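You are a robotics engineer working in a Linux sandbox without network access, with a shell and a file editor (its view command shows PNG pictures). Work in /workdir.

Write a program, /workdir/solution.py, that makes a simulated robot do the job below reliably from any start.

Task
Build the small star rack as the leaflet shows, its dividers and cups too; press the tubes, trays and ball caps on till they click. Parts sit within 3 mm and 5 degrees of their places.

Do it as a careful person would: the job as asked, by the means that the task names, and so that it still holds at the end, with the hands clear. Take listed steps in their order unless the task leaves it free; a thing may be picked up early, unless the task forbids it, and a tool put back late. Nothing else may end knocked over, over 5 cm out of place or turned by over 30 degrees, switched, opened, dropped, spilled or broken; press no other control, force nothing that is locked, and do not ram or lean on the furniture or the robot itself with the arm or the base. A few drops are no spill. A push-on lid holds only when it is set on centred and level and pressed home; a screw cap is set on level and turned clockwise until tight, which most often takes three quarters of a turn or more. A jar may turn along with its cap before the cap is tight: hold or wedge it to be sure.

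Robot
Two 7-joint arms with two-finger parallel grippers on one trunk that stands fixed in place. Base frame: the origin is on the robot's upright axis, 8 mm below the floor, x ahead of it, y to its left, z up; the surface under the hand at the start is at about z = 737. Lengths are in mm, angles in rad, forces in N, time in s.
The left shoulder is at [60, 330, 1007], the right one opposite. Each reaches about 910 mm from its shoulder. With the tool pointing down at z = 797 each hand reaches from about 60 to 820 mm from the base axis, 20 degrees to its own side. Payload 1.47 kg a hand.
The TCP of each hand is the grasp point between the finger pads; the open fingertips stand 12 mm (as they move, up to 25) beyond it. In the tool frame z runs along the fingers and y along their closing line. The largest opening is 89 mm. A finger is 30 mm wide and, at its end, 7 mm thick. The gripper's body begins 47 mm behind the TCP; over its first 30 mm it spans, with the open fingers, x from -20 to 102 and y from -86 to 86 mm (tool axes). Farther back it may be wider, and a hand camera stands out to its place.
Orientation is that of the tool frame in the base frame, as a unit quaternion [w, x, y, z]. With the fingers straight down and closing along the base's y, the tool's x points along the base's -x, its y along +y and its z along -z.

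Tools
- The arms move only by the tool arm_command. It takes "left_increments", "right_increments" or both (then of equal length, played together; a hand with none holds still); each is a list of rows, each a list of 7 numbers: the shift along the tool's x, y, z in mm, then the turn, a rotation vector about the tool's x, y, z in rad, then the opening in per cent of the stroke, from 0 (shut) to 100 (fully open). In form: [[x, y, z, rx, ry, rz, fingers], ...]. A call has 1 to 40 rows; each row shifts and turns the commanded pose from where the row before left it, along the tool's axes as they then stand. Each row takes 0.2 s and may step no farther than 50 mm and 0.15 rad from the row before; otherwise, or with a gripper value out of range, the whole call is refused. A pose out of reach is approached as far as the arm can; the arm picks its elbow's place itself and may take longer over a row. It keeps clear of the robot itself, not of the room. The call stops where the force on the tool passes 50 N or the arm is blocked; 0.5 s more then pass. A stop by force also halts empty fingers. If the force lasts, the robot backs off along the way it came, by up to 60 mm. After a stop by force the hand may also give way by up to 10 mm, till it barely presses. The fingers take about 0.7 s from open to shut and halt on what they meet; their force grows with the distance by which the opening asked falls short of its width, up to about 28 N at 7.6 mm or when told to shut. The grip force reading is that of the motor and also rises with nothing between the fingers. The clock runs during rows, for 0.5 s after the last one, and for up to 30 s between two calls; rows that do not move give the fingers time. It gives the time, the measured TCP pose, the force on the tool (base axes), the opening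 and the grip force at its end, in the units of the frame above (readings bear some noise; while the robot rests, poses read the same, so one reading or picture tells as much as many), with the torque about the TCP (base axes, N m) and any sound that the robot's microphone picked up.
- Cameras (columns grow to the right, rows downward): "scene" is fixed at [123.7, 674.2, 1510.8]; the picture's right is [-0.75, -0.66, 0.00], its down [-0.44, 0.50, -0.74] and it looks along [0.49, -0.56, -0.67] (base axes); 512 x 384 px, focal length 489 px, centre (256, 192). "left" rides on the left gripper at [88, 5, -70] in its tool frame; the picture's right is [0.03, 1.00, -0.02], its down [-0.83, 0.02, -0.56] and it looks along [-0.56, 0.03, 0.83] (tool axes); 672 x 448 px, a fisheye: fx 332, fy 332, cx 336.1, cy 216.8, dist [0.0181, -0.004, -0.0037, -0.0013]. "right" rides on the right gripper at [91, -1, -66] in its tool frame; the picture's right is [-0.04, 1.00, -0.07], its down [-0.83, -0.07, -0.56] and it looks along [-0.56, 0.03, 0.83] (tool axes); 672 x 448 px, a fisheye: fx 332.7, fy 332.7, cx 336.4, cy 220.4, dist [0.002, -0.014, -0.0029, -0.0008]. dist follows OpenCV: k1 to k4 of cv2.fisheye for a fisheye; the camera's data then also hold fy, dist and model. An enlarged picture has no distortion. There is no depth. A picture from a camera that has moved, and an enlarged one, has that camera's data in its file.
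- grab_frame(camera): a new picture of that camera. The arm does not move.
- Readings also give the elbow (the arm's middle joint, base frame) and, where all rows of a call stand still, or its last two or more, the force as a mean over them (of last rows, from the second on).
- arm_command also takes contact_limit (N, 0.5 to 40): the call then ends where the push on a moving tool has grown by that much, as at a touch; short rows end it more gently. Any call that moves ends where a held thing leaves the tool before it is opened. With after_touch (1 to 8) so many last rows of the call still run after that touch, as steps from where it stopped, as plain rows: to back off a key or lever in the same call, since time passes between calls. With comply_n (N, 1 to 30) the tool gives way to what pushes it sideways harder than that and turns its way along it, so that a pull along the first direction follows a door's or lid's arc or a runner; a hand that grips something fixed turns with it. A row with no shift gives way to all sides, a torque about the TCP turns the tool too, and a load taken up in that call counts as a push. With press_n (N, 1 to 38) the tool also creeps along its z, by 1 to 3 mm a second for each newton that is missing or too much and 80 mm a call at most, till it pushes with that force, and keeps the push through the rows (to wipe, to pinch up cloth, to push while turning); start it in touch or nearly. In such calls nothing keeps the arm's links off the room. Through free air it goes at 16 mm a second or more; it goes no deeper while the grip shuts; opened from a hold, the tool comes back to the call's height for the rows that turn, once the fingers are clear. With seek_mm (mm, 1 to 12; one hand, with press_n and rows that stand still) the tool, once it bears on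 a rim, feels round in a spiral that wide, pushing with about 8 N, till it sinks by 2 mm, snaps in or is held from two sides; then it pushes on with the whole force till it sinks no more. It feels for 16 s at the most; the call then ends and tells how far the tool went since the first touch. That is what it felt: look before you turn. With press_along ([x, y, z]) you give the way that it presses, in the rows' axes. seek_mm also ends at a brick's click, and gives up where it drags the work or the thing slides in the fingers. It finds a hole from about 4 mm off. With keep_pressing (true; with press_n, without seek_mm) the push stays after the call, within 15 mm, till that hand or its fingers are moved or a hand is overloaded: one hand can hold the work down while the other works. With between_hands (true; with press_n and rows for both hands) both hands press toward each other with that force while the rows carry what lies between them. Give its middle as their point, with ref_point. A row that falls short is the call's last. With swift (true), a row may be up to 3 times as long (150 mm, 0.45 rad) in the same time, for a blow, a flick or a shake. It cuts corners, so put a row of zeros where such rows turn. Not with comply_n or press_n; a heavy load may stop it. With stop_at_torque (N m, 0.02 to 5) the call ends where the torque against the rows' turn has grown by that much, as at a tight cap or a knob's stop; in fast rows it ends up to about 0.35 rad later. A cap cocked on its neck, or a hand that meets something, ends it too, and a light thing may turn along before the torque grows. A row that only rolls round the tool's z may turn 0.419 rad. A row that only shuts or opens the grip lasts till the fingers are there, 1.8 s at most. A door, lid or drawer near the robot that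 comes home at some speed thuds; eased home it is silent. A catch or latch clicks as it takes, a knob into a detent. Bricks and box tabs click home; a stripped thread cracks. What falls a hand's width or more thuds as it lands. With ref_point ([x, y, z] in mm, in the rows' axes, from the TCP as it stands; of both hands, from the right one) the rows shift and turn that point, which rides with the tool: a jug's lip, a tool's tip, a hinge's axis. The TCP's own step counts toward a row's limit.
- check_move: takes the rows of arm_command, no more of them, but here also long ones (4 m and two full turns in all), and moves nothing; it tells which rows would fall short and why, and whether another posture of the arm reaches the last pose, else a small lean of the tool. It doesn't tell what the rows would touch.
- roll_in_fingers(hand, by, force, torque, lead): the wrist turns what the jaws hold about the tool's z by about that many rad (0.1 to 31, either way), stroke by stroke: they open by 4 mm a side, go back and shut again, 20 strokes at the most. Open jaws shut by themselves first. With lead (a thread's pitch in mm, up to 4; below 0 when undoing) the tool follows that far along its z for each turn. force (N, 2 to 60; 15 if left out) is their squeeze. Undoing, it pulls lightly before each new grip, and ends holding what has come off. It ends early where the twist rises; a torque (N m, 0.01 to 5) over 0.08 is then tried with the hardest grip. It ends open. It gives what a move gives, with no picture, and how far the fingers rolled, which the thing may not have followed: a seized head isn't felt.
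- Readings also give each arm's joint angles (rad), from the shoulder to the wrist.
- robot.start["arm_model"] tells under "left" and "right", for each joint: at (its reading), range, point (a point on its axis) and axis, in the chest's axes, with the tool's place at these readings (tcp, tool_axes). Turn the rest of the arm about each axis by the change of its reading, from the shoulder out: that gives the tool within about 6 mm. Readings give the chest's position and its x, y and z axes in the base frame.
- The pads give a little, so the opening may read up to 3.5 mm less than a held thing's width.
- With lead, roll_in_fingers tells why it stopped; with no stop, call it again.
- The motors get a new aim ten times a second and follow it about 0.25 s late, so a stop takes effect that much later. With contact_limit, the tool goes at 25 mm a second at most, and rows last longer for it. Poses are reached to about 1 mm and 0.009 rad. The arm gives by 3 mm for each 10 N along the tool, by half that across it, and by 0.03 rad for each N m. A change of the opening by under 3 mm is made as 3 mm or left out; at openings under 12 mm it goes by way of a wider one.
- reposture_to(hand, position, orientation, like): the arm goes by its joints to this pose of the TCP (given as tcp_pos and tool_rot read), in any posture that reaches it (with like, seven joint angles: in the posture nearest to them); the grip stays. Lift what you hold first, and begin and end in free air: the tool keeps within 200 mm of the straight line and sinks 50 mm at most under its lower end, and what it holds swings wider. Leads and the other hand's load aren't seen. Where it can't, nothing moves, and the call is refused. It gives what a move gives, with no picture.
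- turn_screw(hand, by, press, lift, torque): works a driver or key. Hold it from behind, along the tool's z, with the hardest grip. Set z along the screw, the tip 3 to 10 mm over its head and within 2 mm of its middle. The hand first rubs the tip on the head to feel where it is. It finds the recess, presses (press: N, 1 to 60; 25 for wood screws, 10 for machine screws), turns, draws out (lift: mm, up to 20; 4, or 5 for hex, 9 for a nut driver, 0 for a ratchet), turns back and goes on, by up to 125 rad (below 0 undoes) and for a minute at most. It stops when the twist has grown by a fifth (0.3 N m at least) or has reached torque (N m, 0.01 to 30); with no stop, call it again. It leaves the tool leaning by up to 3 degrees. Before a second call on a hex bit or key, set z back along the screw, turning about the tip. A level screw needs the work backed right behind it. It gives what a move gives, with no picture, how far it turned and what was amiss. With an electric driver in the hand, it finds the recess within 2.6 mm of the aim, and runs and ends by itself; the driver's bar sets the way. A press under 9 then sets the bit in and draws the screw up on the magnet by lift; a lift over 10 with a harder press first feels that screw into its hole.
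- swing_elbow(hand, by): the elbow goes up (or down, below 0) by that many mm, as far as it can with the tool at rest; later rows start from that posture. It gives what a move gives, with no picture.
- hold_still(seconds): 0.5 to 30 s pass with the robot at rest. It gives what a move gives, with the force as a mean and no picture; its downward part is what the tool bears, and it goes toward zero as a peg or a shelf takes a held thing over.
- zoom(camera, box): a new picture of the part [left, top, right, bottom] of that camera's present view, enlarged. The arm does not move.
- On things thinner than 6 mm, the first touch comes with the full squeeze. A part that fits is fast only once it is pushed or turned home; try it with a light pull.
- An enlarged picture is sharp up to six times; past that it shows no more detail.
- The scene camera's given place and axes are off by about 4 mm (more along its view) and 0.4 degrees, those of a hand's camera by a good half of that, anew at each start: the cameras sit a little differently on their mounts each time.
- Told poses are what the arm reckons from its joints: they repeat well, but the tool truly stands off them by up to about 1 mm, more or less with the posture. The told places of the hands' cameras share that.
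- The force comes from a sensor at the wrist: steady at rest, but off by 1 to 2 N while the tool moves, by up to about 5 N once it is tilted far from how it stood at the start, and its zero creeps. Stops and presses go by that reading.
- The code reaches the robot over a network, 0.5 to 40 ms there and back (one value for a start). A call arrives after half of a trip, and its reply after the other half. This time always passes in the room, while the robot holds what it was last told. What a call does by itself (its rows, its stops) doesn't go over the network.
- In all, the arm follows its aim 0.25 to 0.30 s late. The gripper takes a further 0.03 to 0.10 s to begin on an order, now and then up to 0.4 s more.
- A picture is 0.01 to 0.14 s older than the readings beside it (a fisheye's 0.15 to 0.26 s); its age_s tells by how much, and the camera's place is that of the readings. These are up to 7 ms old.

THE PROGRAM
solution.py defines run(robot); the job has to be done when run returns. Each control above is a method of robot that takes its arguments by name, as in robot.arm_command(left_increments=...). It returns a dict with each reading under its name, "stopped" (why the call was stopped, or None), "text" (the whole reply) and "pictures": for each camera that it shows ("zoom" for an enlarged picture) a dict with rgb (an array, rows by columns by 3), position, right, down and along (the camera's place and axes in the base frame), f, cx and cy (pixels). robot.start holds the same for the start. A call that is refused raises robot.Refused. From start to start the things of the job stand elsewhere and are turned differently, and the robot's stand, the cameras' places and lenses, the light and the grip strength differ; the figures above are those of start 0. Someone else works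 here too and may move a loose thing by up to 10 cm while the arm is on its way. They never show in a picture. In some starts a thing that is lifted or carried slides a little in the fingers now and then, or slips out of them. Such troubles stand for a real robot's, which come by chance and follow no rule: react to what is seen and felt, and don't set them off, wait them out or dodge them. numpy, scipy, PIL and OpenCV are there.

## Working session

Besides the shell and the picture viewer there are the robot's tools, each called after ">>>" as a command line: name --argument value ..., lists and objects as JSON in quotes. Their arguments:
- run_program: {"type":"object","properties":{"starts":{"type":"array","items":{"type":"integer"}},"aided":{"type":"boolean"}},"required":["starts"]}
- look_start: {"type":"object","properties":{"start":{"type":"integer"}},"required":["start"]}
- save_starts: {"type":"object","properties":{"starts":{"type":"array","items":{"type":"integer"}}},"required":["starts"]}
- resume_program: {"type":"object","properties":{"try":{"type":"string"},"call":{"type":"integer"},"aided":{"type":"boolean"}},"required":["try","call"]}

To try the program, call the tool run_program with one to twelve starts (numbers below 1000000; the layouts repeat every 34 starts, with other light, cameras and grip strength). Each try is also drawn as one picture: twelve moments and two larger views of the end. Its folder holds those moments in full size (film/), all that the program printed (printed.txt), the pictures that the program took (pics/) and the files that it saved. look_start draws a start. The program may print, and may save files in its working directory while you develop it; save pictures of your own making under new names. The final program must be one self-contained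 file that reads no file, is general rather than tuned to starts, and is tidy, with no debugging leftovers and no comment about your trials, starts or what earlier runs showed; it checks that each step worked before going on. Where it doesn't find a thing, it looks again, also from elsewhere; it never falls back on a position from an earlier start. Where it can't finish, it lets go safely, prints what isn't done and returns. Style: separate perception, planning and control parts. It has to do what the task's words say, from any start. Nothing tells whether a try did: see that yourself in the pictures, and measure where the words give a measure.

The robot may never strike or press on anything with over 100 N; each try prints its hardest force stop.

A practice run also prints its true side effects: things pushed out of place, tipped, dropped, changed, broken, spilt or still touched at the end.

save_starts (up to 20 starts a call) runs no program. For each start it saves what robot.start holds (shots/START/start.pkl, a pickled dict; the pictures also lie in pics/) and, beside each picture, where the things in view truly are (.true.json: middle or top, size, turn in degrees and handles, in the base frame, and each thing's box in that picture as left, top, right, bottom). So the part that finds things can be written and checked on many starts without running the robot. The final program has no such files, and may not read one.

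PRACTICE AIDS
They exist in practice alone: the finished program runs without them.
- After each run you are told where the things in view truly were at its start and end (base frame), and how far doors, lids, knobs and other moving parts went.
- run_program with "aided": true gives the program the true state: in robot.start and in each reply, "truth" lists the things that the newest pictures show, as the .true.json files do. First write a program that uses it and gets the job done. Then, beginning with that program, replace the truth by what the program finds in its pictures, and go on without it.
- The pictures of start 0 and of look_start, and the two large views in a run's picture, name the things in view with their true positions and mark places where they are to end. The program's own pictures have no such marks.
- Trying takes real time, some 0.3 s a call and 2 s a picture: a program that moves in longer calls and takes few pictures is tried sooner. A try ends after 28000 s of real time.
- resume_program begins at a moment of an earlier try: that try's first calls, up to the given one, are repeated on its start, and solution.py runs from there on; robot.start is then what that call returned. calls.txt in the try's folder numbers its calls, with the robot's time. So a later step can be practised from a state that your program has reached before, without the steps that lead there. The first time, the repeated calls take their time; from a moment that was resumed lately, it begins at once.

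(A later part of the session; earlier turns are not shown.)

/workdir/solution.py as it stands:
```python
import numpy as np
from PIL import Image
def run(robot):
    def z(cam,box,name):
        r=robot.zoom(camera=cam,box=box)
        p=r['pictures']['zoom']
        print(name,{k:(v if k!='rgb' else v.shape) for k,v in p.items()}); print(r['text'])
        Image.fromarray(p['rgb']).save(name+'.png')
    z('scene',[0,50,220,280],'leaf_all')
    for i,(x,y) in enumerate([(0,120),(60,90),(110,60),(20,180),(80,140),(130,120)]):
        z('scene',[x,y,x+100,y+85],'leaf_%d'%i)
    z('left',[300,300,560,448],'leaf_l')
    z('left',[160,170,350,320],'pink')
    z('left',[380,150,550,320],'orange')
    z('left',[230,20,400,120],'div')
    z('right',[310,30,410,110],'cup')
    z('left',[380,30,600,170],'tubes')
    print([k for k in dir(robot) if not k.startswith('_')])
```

```bash
cd /workdir; cat > /workdir/mont.py <<'E'
import sys
from PIL import Image
def mont(files,out,cols=2,scale=1.0):
    ims=[Image.open(f).convert('RGB') for f in files]
    ims=[i.resize((int(i.width*scale),int(i.height*scale)),Image.LANCZOS) if scale!=1 else i for i in ims]
    w=max(i.width for i in ims);h=max(i.height for i in ims)
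    rows=(len(ims)+cols-1)//cols
    M=Image.new('RGB',(w*cols,h*rows))
    for k,i in enumerate(ims): M.paste(i,((k%cols)*w,(k//cols)*h))
    M.save(out)
if __name__=='__main__':
    mont(sys.argv[4:],sys.argv[1],int(sys.argv[2]),float(sys.argv[3]))
E
mkdir -p tmp; cd runs/003_start0; python3 ../../mont.py ../../tmp/a.png 3 1 leaf_[0-5].png;  python3 ../../mont.py ../../tmp/b.png 3 0.8 pink.png orange.png div.png cup.png tubes.png leaf_l.png; python3 ../../mont.py ../../tmp/c.png 1 2 leaf_all.png
```

```text
(no output)
```

View /workdir/tmp/a.png

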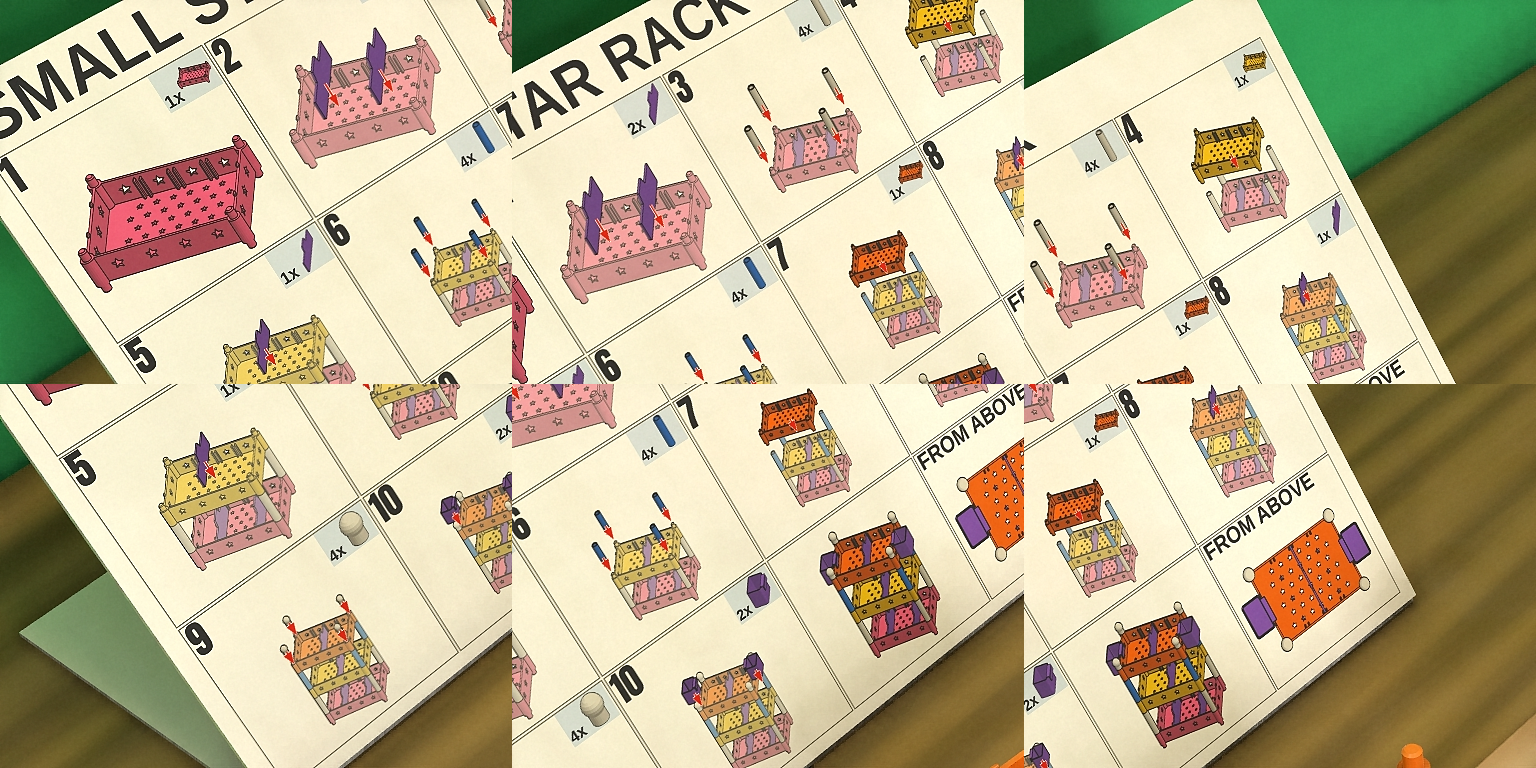

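View /workdir/tmp/b.png

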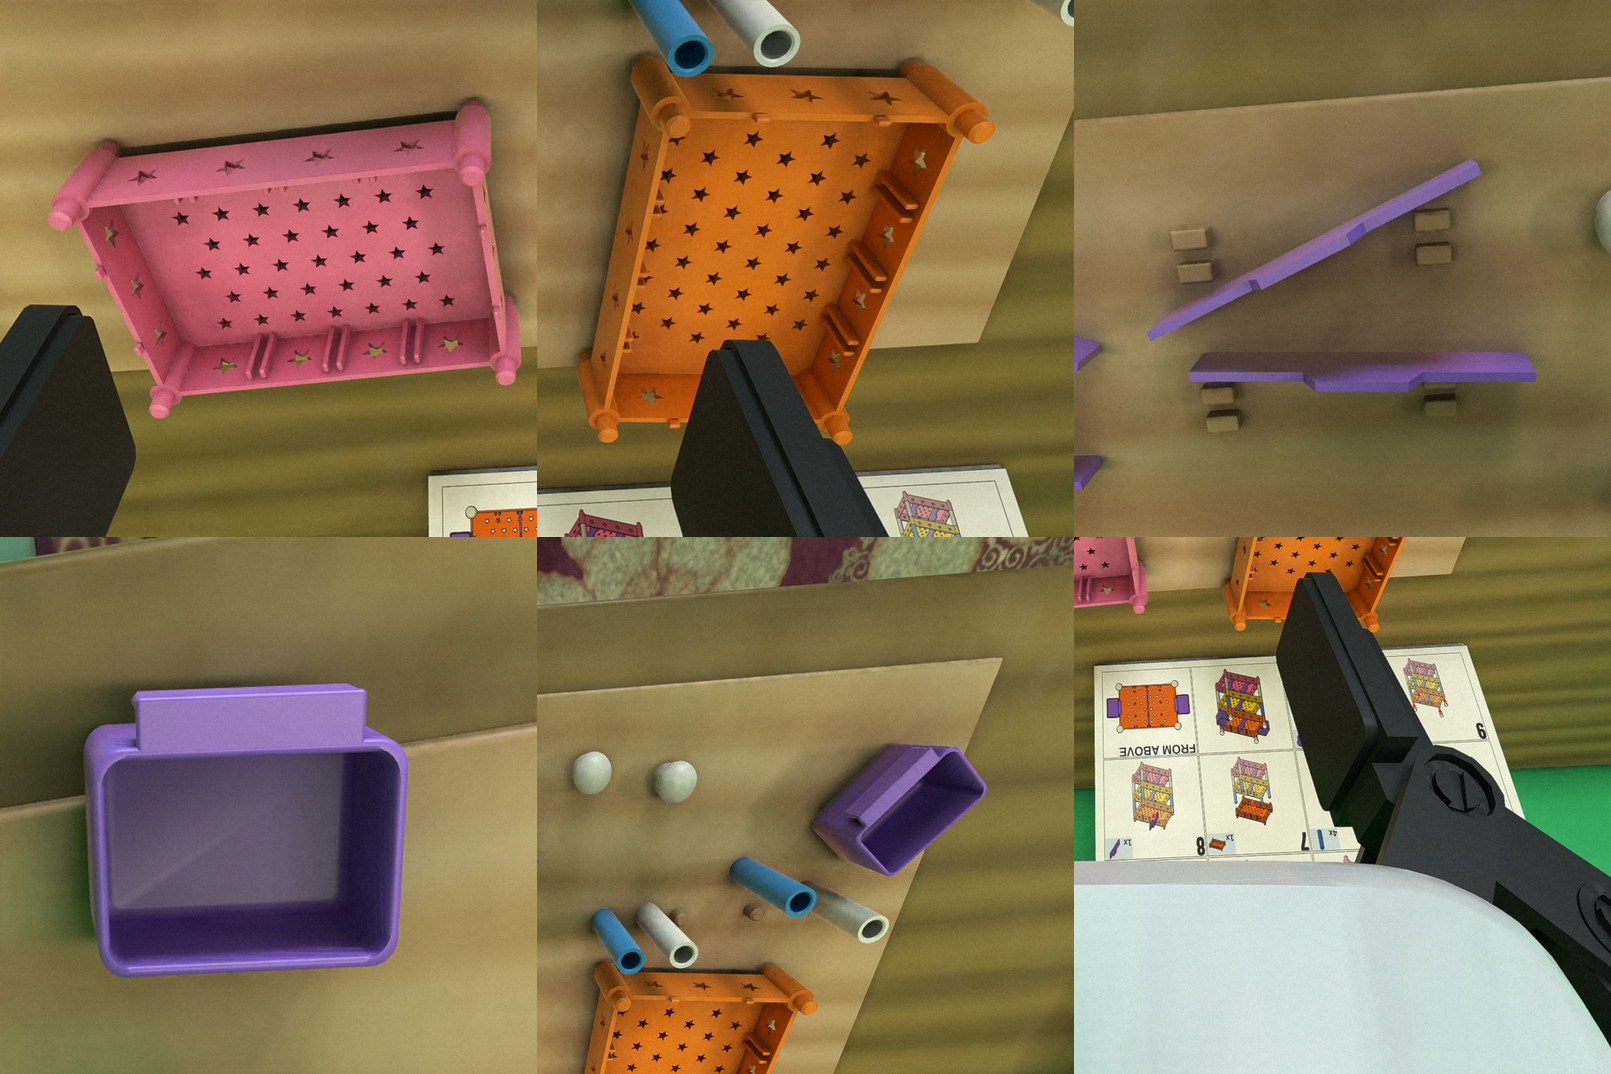

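```bash
cd /workdir; python3 mont.py tmp/a.png 4 1 $(for i in 2 3 4 5 6 7 8 9 10 11 12 13; do echo shots/$i/pics/000_scene.png; done); python3 mont.py tmp/b.png 3 1 $(for i in 2 4 7 16 17 19; do echo shots/$i/pics/000_left.png; done)
```

```text
(no output)
```

View /workdir/tmp/a.png

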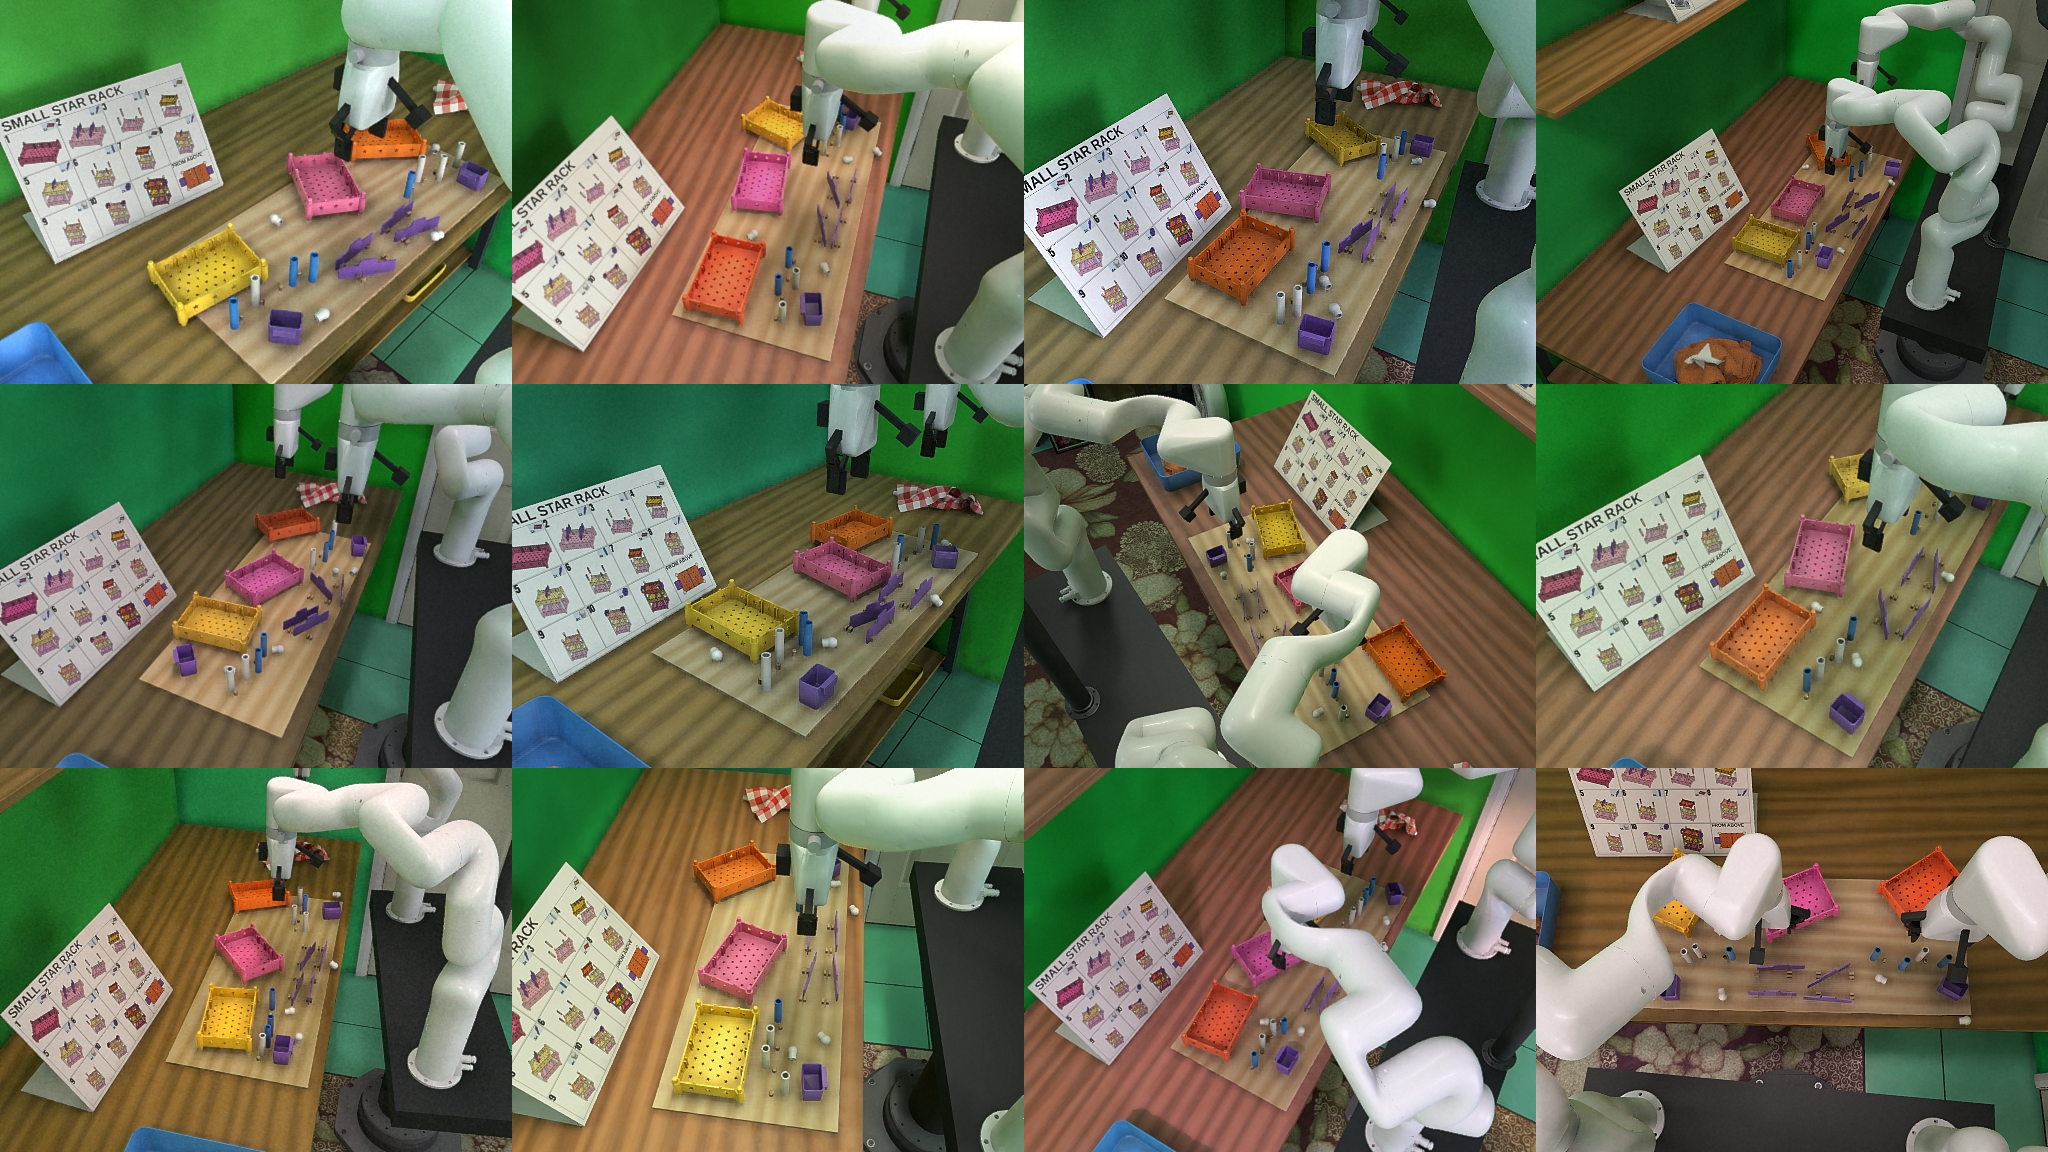

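View /workdir/tmp/b.png

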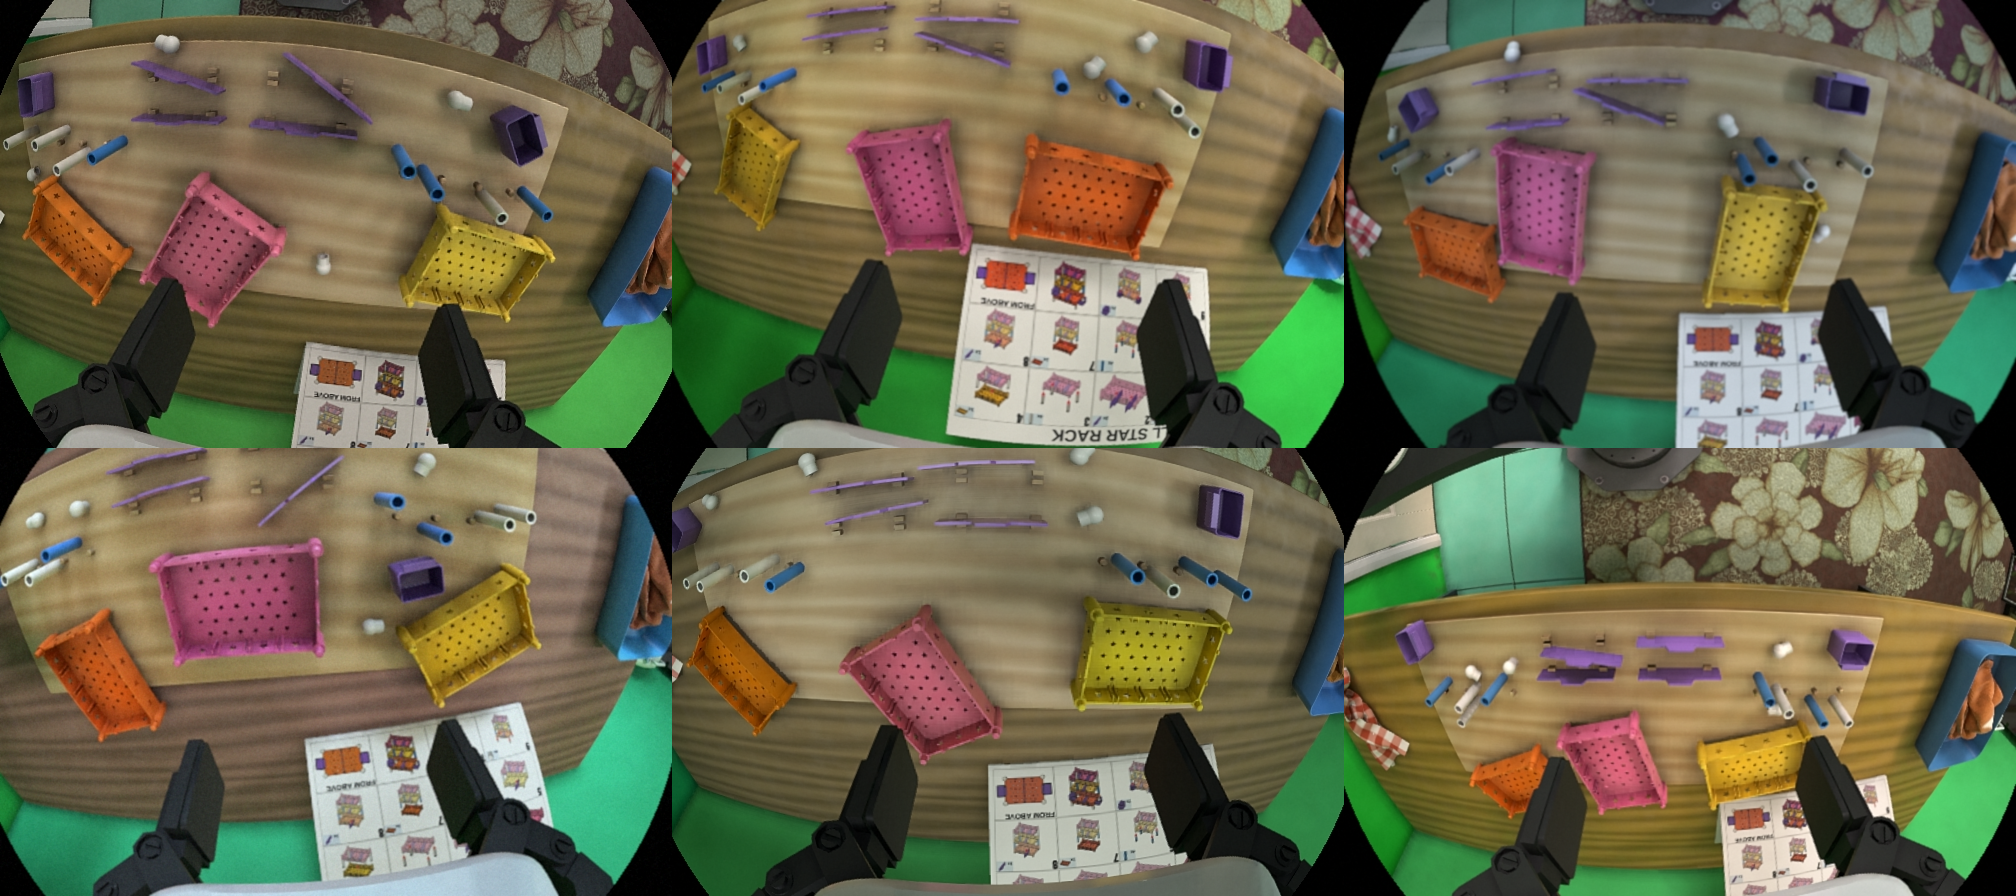

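```bash
cd /workdir; mkdir -p dev; cat > dev/xlib.py <<'E'
import numpy as np, pickle, time
from scipy.spatial.transform import Rotation as Rot
from PIL import Image
def qR(q): return Rot.from_quat([q[1],q[2],q[3],q[0]]).as_matrix()
def Rz(a): return Rot.from_rotvec([0,0,a]).as_matrix()
def Ry(a): return Rot.from_rotvec([0,a,0]).as_matrix()
def Rx(a): return Rot.from_rotvec([a,0,0]).as_matrix()
DOWN=np.diag([-1.,1,-1])
def tool(yaw,pitch=0): return Rz(np.radians(yaw))@DOWN@Ry(np.radians(pitch))
class X:
    def __init__(s,robot):
        s.r=robot; s.last=dict(robot.start); s.open={'left':100,'right':100}; s.shots=[]
    def pose(s,h): return np.array(s.last[h+'_tcp_pos']),qR(s.last[h+'_tool_rot'])
    def rows(s,h,p,R,step=40,astep=0.14):
        p0,R0=s.pose(h); p=np.array(p,float)
        rv=Rot.from_matrix(R0.T@R).as_rotvec()
        n=int(max(1,np.ceil(np.linalg.norm(p-p0)/step),np.ceil(np.linalg.norm(rv)/astep)))
        out=[];Rc=R0
        for i in range(n):
            out.append(list(Rc.T@(p-p0)/n)+list(rv/n)+[s.open[h]])
            Rc=Rc@Rot.from_rotvec(rv/n).as_matrix()
        return [[float(x) for x in r] for r in out]
    def cmd(s,h,rows,**kw):
        r=s.r.arm_command(**{h+'_increments':rows},**kw); s.last.update(r); s.reply=r; return r
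    def go(s,h,p,R,step=40,astep=0.14,v=True,**kw):
        rows=s.rows(h,p,R,step,astep)
        for i in range(0,len(rows),40): r=s.cmd(h,rows[i:i+40],**kw)
        p1,R1=s.pose(h)
        if v: print('go',h,np.round(p,1),'err',np.round(p1-p,1),np.round(np.degrees(Rot.from_matrix(R1@R.T).as_rotvec()),2),r['stopped'],'t',r['t'],np.round(r[h+'_joint angles'],2),'F',r[h+'_wrist_force'],list(r.get('pictures',{})))
        return r
    def grip(s,h,pct):
        s.open[h]=pct; r=s.cmd(h,[[0,0,0,0,0,0,pct]]); print('grip',pct,r[h+'_opening'],r[h+'_gripper_force'],r['t']); return r
    def keep(s,name,h,r,key):
        p=dict(r['pictures'][key]); p['name']=name; p['hand']=h; p['tcp'],p['R']=s.pose(h) if h!='scene' else (None,None); p['truth']=r.get('truth'); p['opening']=s.last.get(h+'_opening')
        s.shots.append(p); Image.fromarray(p['rgb']).save(name+'.png'); return p
    def grab(s,h,name): return s.keep(name,h,s.r.grab_frame(camera=h),h)
    def zoom(s,h,box,name): return s.keep(name,h,s.r.zoom(camera=h,box=[int(round(b)) for b in box]),'zoom')
    def save(s): pickle.dump(s.shots,open('shots.pkl','wb'))
    def cam(s,h):
        st=s.r.start; P=st['pictures'][h]; p0,R0=np.array(st[h+'_tcp_pos']),qR(st[h+'_tool_rot'])
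        C=np.stack([P['right'],P['down'],P['along']],1)
        return R0.T@(P['position']-p0),R0.T@C,P
    def px(s,h,X):
        c,C,P=s.cam(h); p,R=s.pose(h); v=(R@C).T@(np.array(X)-p-R@c)
        r=np.hypot(v[0],v[1]); th=np.arctan2(r,v[2]); k=P['dist']; d=th*(1+k[0]*th**2+k[1]*th**4+k[2]*th**6+k[3]*th**8)
        return np.array([P['cx']+P['f']*d*v[0]/r,P['cy']+P['f']*d*v[1]/r]),np.linalg.norm(v)
    def zat(s,h,X,rad,name):
        u,d=s.px(h,X); w=max(332*rad/d,20)
        return s.zoom(h,[max(0,u[0]-w),max(0,u[1]-w),min(672,u[0]+w),min(448,u[1]+w)],name)
    def view(s,h,X,dist,yaw,pitch=0,**kw):
        c,C,P=s.cam(h); R=tool(yaw,pitch); cam=np.array(X)-dist*(R@C[:,2])
        return s.go(h,cam-R@c,R,**kw)
E
cat > dev/x1.py <<'E'
def run(robot):
    x=X(robot); h='left'
    print(robot.start.get('truth'))
    x.grab('right','r0'); print(x.shots[-1]['truth'])
    x.go('right',[400,-450,1050],tool(0))
    T=np.array([632,-16,790])
    for k,(yaw,pitch) in enumerate([(0,0),(0,-30),(-45,0),(-90,0),(-135,0),(20,0)]):
        t=time.time(); r=x.view(h,T,260,yaw,pitch); print('wall',time.time()-t)
        if k==0: print(r['text'])
        t=time.time(); x.zat(h,T,125,'tray%d'%k); print('wall',time.time()-t)
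        a=np.radians(99); 
        for j,(u,v) in enumerate([(-88,-60),(88,60),(0,60)] if k in(0,3) else []):
            x.zat(h,T+Rz(a)@[u,v,-10],50,'tray%d_%d'%(k,j))
    x.view(h,[400,200,750],260,0,-20); x.grab(h,'g1'); print(x.shots[-1]['truth'])
    x.save()
E
cat dev/xlib.py dev/x1.py > solution.py
```

```text
(no output)
```

>>> run_program --starts '[0]' --aided true

```text
start 0: the program ran to its end; ended at 20 s after 22 calls; force stops 0; side effects: none; picture: runs/004_start0/film.png
truly, at the start (base frame, mm): pink star tray middle [632.0, -16.0, 775.0], turned 99.0 degrees; purple divider middle [446.0, 55.0, 767.0], turned -179.0 degrees; purple divider middle [411.0, 37.0, 767.0], turned -155.0 degrees; purple divider middle [489.0, -103.0, 767.0], turned -177.0 degrees; purple divider middle [431.0, -96.0, 767.0], turned 166.0 degrees; purple hanging cup middle [410.0, 310.0, 768.0], turned 56.0 degrees; purple hanging cup middle [405.0, -267.0, 768.0], turned -1.0 degrees; yellow star tray middle [703.0, -328.0, 772.0], turned 130.0 degrees; orange star tray middle [611.0, 231.0, 775.0], turned 0.0 degrees; white tube middle [554.0, -310.0, 780.0], turned -96.0 degrees; white tube middle [484.0, 195.0, 780.0], turned -15.0 degrees; white tube middle [467.0, 297.0, 780.0], turned -154.0 degrees; white tube middle [517.0, -236.0, 780.0], turned -20.0 degrees; blue tube middle [453.0, 251.0, 780.0], turned 70.0 degrees; blue tube middle [523.0, -289.0, 780.0], turned 96.0 degrees; blue tube middle [489.0, 165.0, 780.0], turned -101.0 degrees
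truly, at the end (base frame, mm): pink star tray middle [632.0, -16.0, 775.0], turned 99.0 degrees; purple divider middle [446.0, 55.0, 767.0], turned -179.0 degrees; purple divider middle [411.0, 37.0, 767.0], turned -155.0 degrees; purple divider middle [489.0, -103.0, 767.0], turned -177.0 degrees; purple divider middle [431.0, -96.0, 767.0], turned 166.0 degrees; purple hanging cup middle [410.0, 310.0, 768.0], turned 56.0 degrees; purple hanging cup middle [405.0, -267.0, 768.0], turned -1.0 degrees; yellow star tray middle [703.0, -328.0, 772.0], turned 130.0 degrees; orange star tray middle [611.0, 231.0, 775.0], turned 0.0 degrees; white tube middle [554.0, -310.0, 780.0], turned -96.0 degrees; white tube middle [484.0, 195.0, 780.0], turned -15.0 degrees; white tube middle [467.0, 297.0, 780.0], turned -154.0 degrees; white tube middle [517.0, -236.0, 780.0], turned -20.0 degrees; blue tube middle [453.0, 251.0, 780.0], turned 70.0 degrees; blue tube middle [523.0, -289.0, 780.0], turned 96.0 degrees; blue tube middle [489.0, 165.0, 780.0], turned -101.0 degrees
, -0.3] []
wall 1.8499329090118408
wall 0.9325881004333496
go left [296.9 185.3 867.7] err [ 0.9 -0.3 -2.7] [-0.21 -0.62 -0.15] None t 19.9 [-1.68  1.1   2.27  3.   -1.21  1.13 -1.65] F [0.2, 0.0, -0.7] []
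[{'name': 'pink star tray', 'centre': [632.0, -16.0, 775.0], 'size': [192.0, 136.0, 60.0], 'yaw': 99.0, 'tilt': 0, 'foot_top_z': [745.0, 805.0]}, {'name': 'purple divider', 'centre': [446.0, 55.0, 767.0], 'size': [3.0, 116.0, 43.0], 'yaw': -179.0, 'tilt': 0, 'foot_top_z': [745.0, 788.0]}, {'name': 'purple divider', 'centre': [411.0, 37.0, 767.0], 'size': [3.0, 116.0, 43.0], 'yaw': -155.0, 'tilt': 0, 'foot_top_z': [745.0, 788.0]}, {'name': 'purple divider', 'centre': [489.0, -103.0, 767.0], 'size': [3.0, 116.0, 43.0], 'yaw': -177.0, 'tilt': 0, 'foot_top_z': [745.0, 788.0]}, {'name': 'purple divider', 'centre': [431.0, -96.0, 767.0], 'size': [3.0, 116.0, 43.0], 'yaw': 166.0, 'tilt': 0, 'foot_top_z': [745.0, 788.0]}, {'name': 'purple hanging cup', 'centre': [410.0, 310.0, 768.0], 'size': [46.0, 56.0, 46.0], 'yaw': 56.0, 'tilt': 0, 'foot_top_z': [745.0, 791.0]}, {'name': 'purple hanging cup', 'centre': [405.0, -267.0, 768.0], 'size': [46.0, 56.0, 46.0], 'yaw': -1.0, 'tilt': 0, 'foot_top_z': [745.0, 791.0]}, {'name': 'yellow star tray', 'centre': [703.0, -328.0, 772.0], 'size': [192.0, 136.0, 60.0], 'yaw': 130.0, 'tilt': 3, 'foot_top_z': [737.0, 806.0]}, {'name': 'orange star tray', 'centre': [611.0, 231.0, 775.0], 'size': [192.0, 136.0, 60.0], 'yaw': 0.0, 'tilt': 0, 'foot_top_z': [745.0, 805.0]}, {'name': 'white tube', 'centre': [554.0, -310.0, 780.0], 'size': [16.0, 16.0, 70.0], 'yaw': -96.0, 'tilt': 0, 'foot_top_z': [745.0, 815.0]}, {'name': 'white tube', 'centre': [484.0, 195.0, 780.0], 'size': [16.0, 16.0, 70.0], 'yaw': -15.0, 'tilt': 0, 'foot_top_z': [745.0, 815.0]}, {'name': 'white tube', 'centre': [467.0, 297.0, 780.0], 'size': [16.0, 16.0, 70.0], 'yaw': -154.0, 'tilt': 0, 'foot_top_z': [745.0, 815.0]}, {'name': 'white tube', 'centre': [517.0, -236.0, 780.0], 'size':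 [16.0, 16.0, 70.0], 'yaw': -20.0, 'tilt': 0, 'foot_top_z': [745.0, 815.0]}, {'name': 'blue tube', 'centre': [453.0, 251.0, 780.0], 'size': [16.0, 16.0, 70.0], 'yaw': 70.0, 'tilt': 0, 'foot_top_z': [745.0, 815.0]}, {'name': 'blue tube', 'centre': [523.0, -289.0, 780.0], 'size': [16.0, 16.0, 70.0], 'yaw': 96.0, 'tilt': 0, 'foot_top_z': [745.0, 815.0]}, {'name': 'blue tube', 'centre': [489.0, 165.0, 780.0], 'size': [16.0, 16.0, 70.0], 'yaw': -101.0, 'tilt': 0, 'foot_top_z': [745.0, 815.0]}]
```

```bash
cd /workdir/runs/004_start0; cut -c1-260 printed.txt; python3 ../../mont.py ../../tmp/a.png 3 1 tray0.png tray1.png tray3.png tray3_0.png tray3_1.png tray0_2.png
```

```text
[{'name': 'pink star tray', 'centre': [632.0, -16.0, 775.0], 'size': [192.0, 136.0, 60.0], 'yaw': 99.0, 'tilt': 0, 'foot_top_z': [745.0, 805.0]}, {'name': 'purple divider', 'centre': [446.0, 55.0, 767.0], 'size': [3.0, 116.0, 43.0], 'yaw': -179.0, 'tilt': 0, '
[{'name': 'pink star tray', 'centre': [632.0, -16.0, 775.0], 'size': [192.0, 136.0, 60.0], 'yaw': 99.0, 'tilt': 0, 'foot_top_z': [745.0, 805.0]}, {'name': 'purple divider', 'centre': [446.0, 55.0, 767.0], 'size': [3.0, 116.0, 43.0], 'yaw': -179.0, 'tilt': 0, '
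go right [ 400 -450 1050] err [-0.1  0.1 -0.5] [ 0.11 -0.11  0.  ] None t 1.6 [ 1.15 -1.   -0.93  2.13 -0.75  1.71 -2.75] F [-0.2, 0.4, -0.2] []
go left [575.4 -30.7 935.9] err [-0.6  0.3 -0.8] [0.11 0.11 0.  ] None t 3.3 [ 0.51  0.58  0.14  1.33 -0.08  1.23 -2.48] F [0.3, 0.1, -0.5] []
wall 1.1633524894714355
t: 3.3
left_tcp_pos: [574.8, -30.4, 935.1]
left_tool_rot: [-0.001, 0.0, 1.0, 0.001]
left_wrist_force: [0.3, 0.1, -0.5]
left_wrist_torque: [-0.02, 0.05, 0.0]
left_opening: 88.8
left_gripper_force: 0.0
left_joint angles: [0.51, 0.583, 0.141, 1.333, -0.084, 1.234, -2.485]
left_elbow: [235.0, 224.0, 1222.8]
right_tcp_pos: [399.9, -450.1, 1049.5]
right_tool_rot: [0.0, 0.0, 1.0, 0.0]
right_wrist_force: [-0.2, -0.1, -0.1]
right_wrist_torque: [0.02, -0.03, 0.0]
right_opening: 88.8
right_gripper_force: 0.1
right_joint angles: [1.148, -1.004, -0.927, 2.129, -0.75, 1.716, -2.747]
right_elbow: [3.9, -557.1, 1191.0]
left joints allow a turn about the tool's z of: [0.698, -5.934]
chest position: [0.0, 0.0, 1007.0]
chest axes: [[1.0, -0.0001, 0.0], [0.0001, 1.0, 0.0], [0.0, 0.0, 1.0]]
wall 1.0006394386291504
go left [510.  -30.7 888. ] err [ 0.9 -1.3  2.3] [-0.08 -0.27 -0.14] None t 6.6 [ 0.78  0.25 -0.03  2.09 -0.74  0.52 -1.8 ] F [-0.3, 0.3, -1.0] []
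wall 1.6640911102294922
wall 0.9950160980224609
go left [581.6  13.6 935.9] err [ 0.1  1.1 -1.6] [0.04 0.11 0.23] None t 9.7 [-0.1   0.7   0.92  1.43 -0.56  1.3  -3.06] F [0.2, 0.4, 0.2] []
wall 2.2217648029327393
wall 1.0114946365356445
go left [617.3  40.6 935.9] err [-24.3 -16.9  -1.4] [-0.08 -0.08 30.25] None t 11.4 [-0.22  1.48  1.94  1.33 -1.57  1.95 -3.06] F [0.0, 0.0, 0.2] []
wall 1.269171953201294
wall 0.9449160099029541
go left [661.6  34.4 935.9] err [-68.8 -11.   -1.4] [-1.100e-01 -5.000e-02  7.515e+01] None t 13.3 [-0.22  1.48  1.94  1.33 -1.57  1.95 -3.06] F [0.2, 0.5, -0.2] []
wall 0.7273621559143066
wall 0.9623556137084961
go left [583.8 -49.2 935.9] err [0.3 0.4 0. ] [0.15 0.49 0.15] None t 16.2 [ 0.01  1.43  1.9   1.1  -1.59  1.93 -1.66] F [0.5, 0.5, -0.3] []
wall 1.8499329090118408
wall 0.9325881004333496
go left [296.9 185.3 867.7] err [ 0.9 -0.3 -2.7] [-0.21 -0.62 -0.15] None t 19.9 [-1.68  1.1   2.27  3.   -1.21  1.13 -1.65] F [0.2, 0.0, -0.7] []
[{'name': 'pink star tray', 'centre': [632.0, -16.0, 775.0], 'size': [192.0, 136.0, 60.0], 'yaw': 99.0, 'tilt': 0, 'foot_top_z': [745.0, 805.0]}, {'name': 'purple divider', 'centre': [446.0, 55.0, 767.0], 'size': [3.0, 116.0, 43.0], 'yaw': -179.0, 'tilt': 0, '
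```

View /workdir/tmp/a.png

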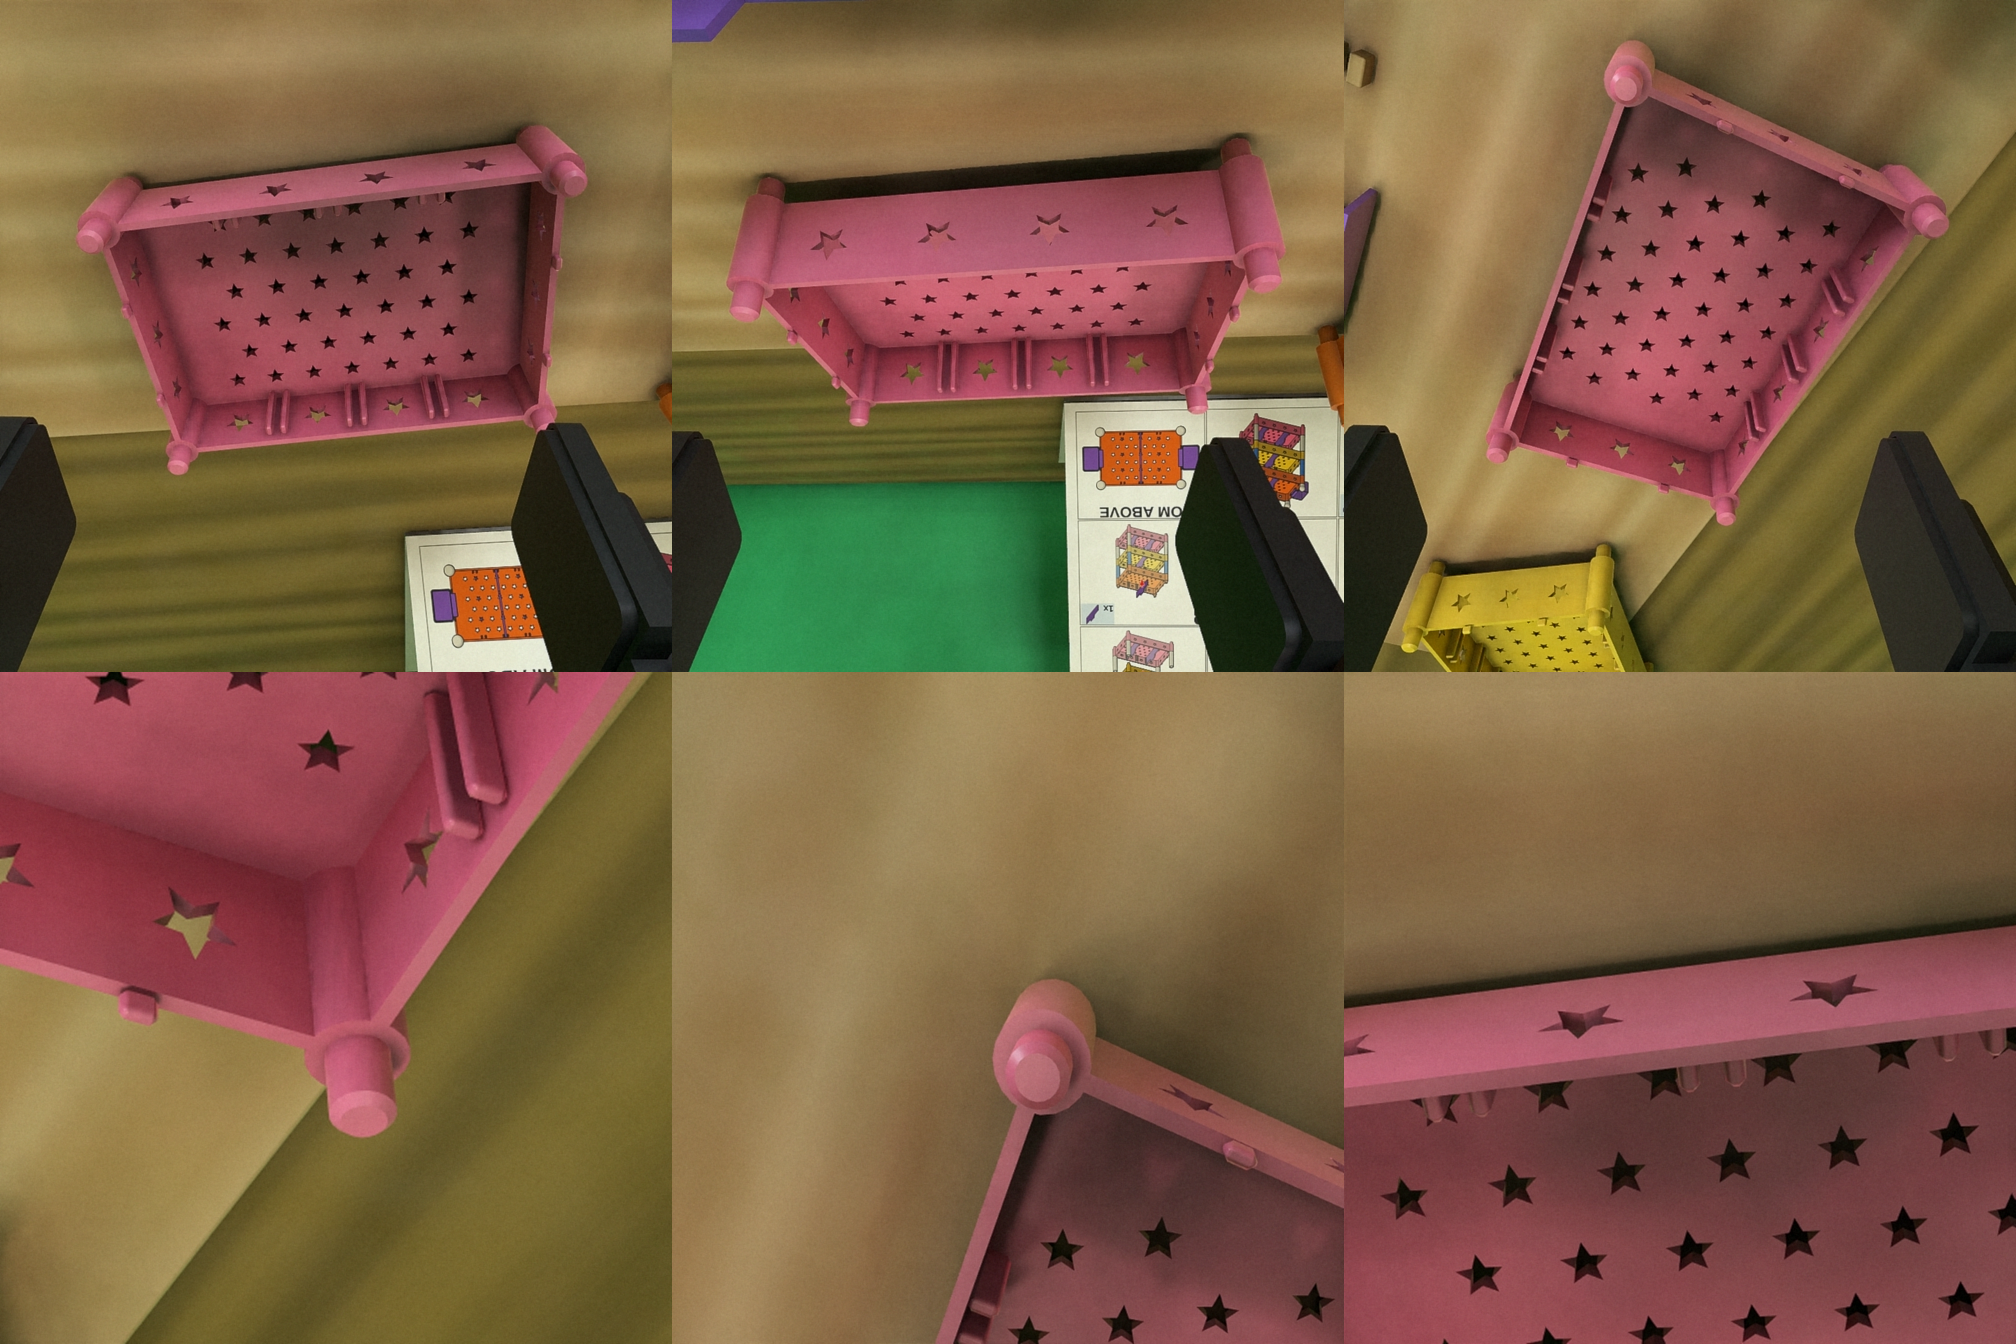

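```bash
cd /workdir; cat > dev/x1.py <<'E'
def ray(P,u):
    m=np.array([(u[0]-P['cx'])/P['f'],(u[1]-P['cy'])/P['f']]); d=np.linalg.norm(m); th=d; k=P['dist']
    for i in range(10): th=d/(1+k[0]*th**2+k[1]*th**4+k[2]*th**6+k[3]*th**8)
    v=np.r_[np.sin(th)*m/d,np.cos(th)]; return np.stack([P['right'],P['down'],P['along']],1)@v
def hit(P,u,z):
    d=ray(P,u); return P['position']+d*(z-P['position'][2])/d[2]
def run(robot):
    x=X(robot); h='left'
    P=robot.start['pictures']['left']
    caps=[hit(P,u,755) for u in [(408,49),(454,57),(168,43)]]; print(caps)
    x.go('right',[400,-500,1050],tool(0))
    for k,(yaw,pitch) in enumerate([(0,0),(45,10),(90,-10),(135,10),(180,-10),(225,0),(270,-10)]):
        x.view(h,[410,260,768],260,yaw,pitch)
        x.zat(h,[410,310,768],45,'cup%d'%k)
        x.zat(h,caps[1],20,'capa%d'%k)
        x.zat(h,caps[0],20,'capb%d'%k)
        if k in (0,2,4): x.zat(h,[453,251,785],45,'tube%d'%k)
    for k,(yaw,pitch) in enumerate([(270,0),(180,-15),(90,20),(0,-15)]):
        x.view(h,[446,55,768],260,yaw,pitch)
        x.zat(h,[446,55,768],70,'div%d'%k)
    T=np.array([632,-16,790])
    for k,(yaw,pitch) in enumerate([(0,25),(90,0),(180,10),(200,-20),(270,0)]):
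        x.view(h,T,260,yaw,pitch); x.zat(h,T,125,'tray%d'%k)
    x.save()
E
cat dev/xlib.py dev/x1.py > solution.py
```

```text
(no output)
```

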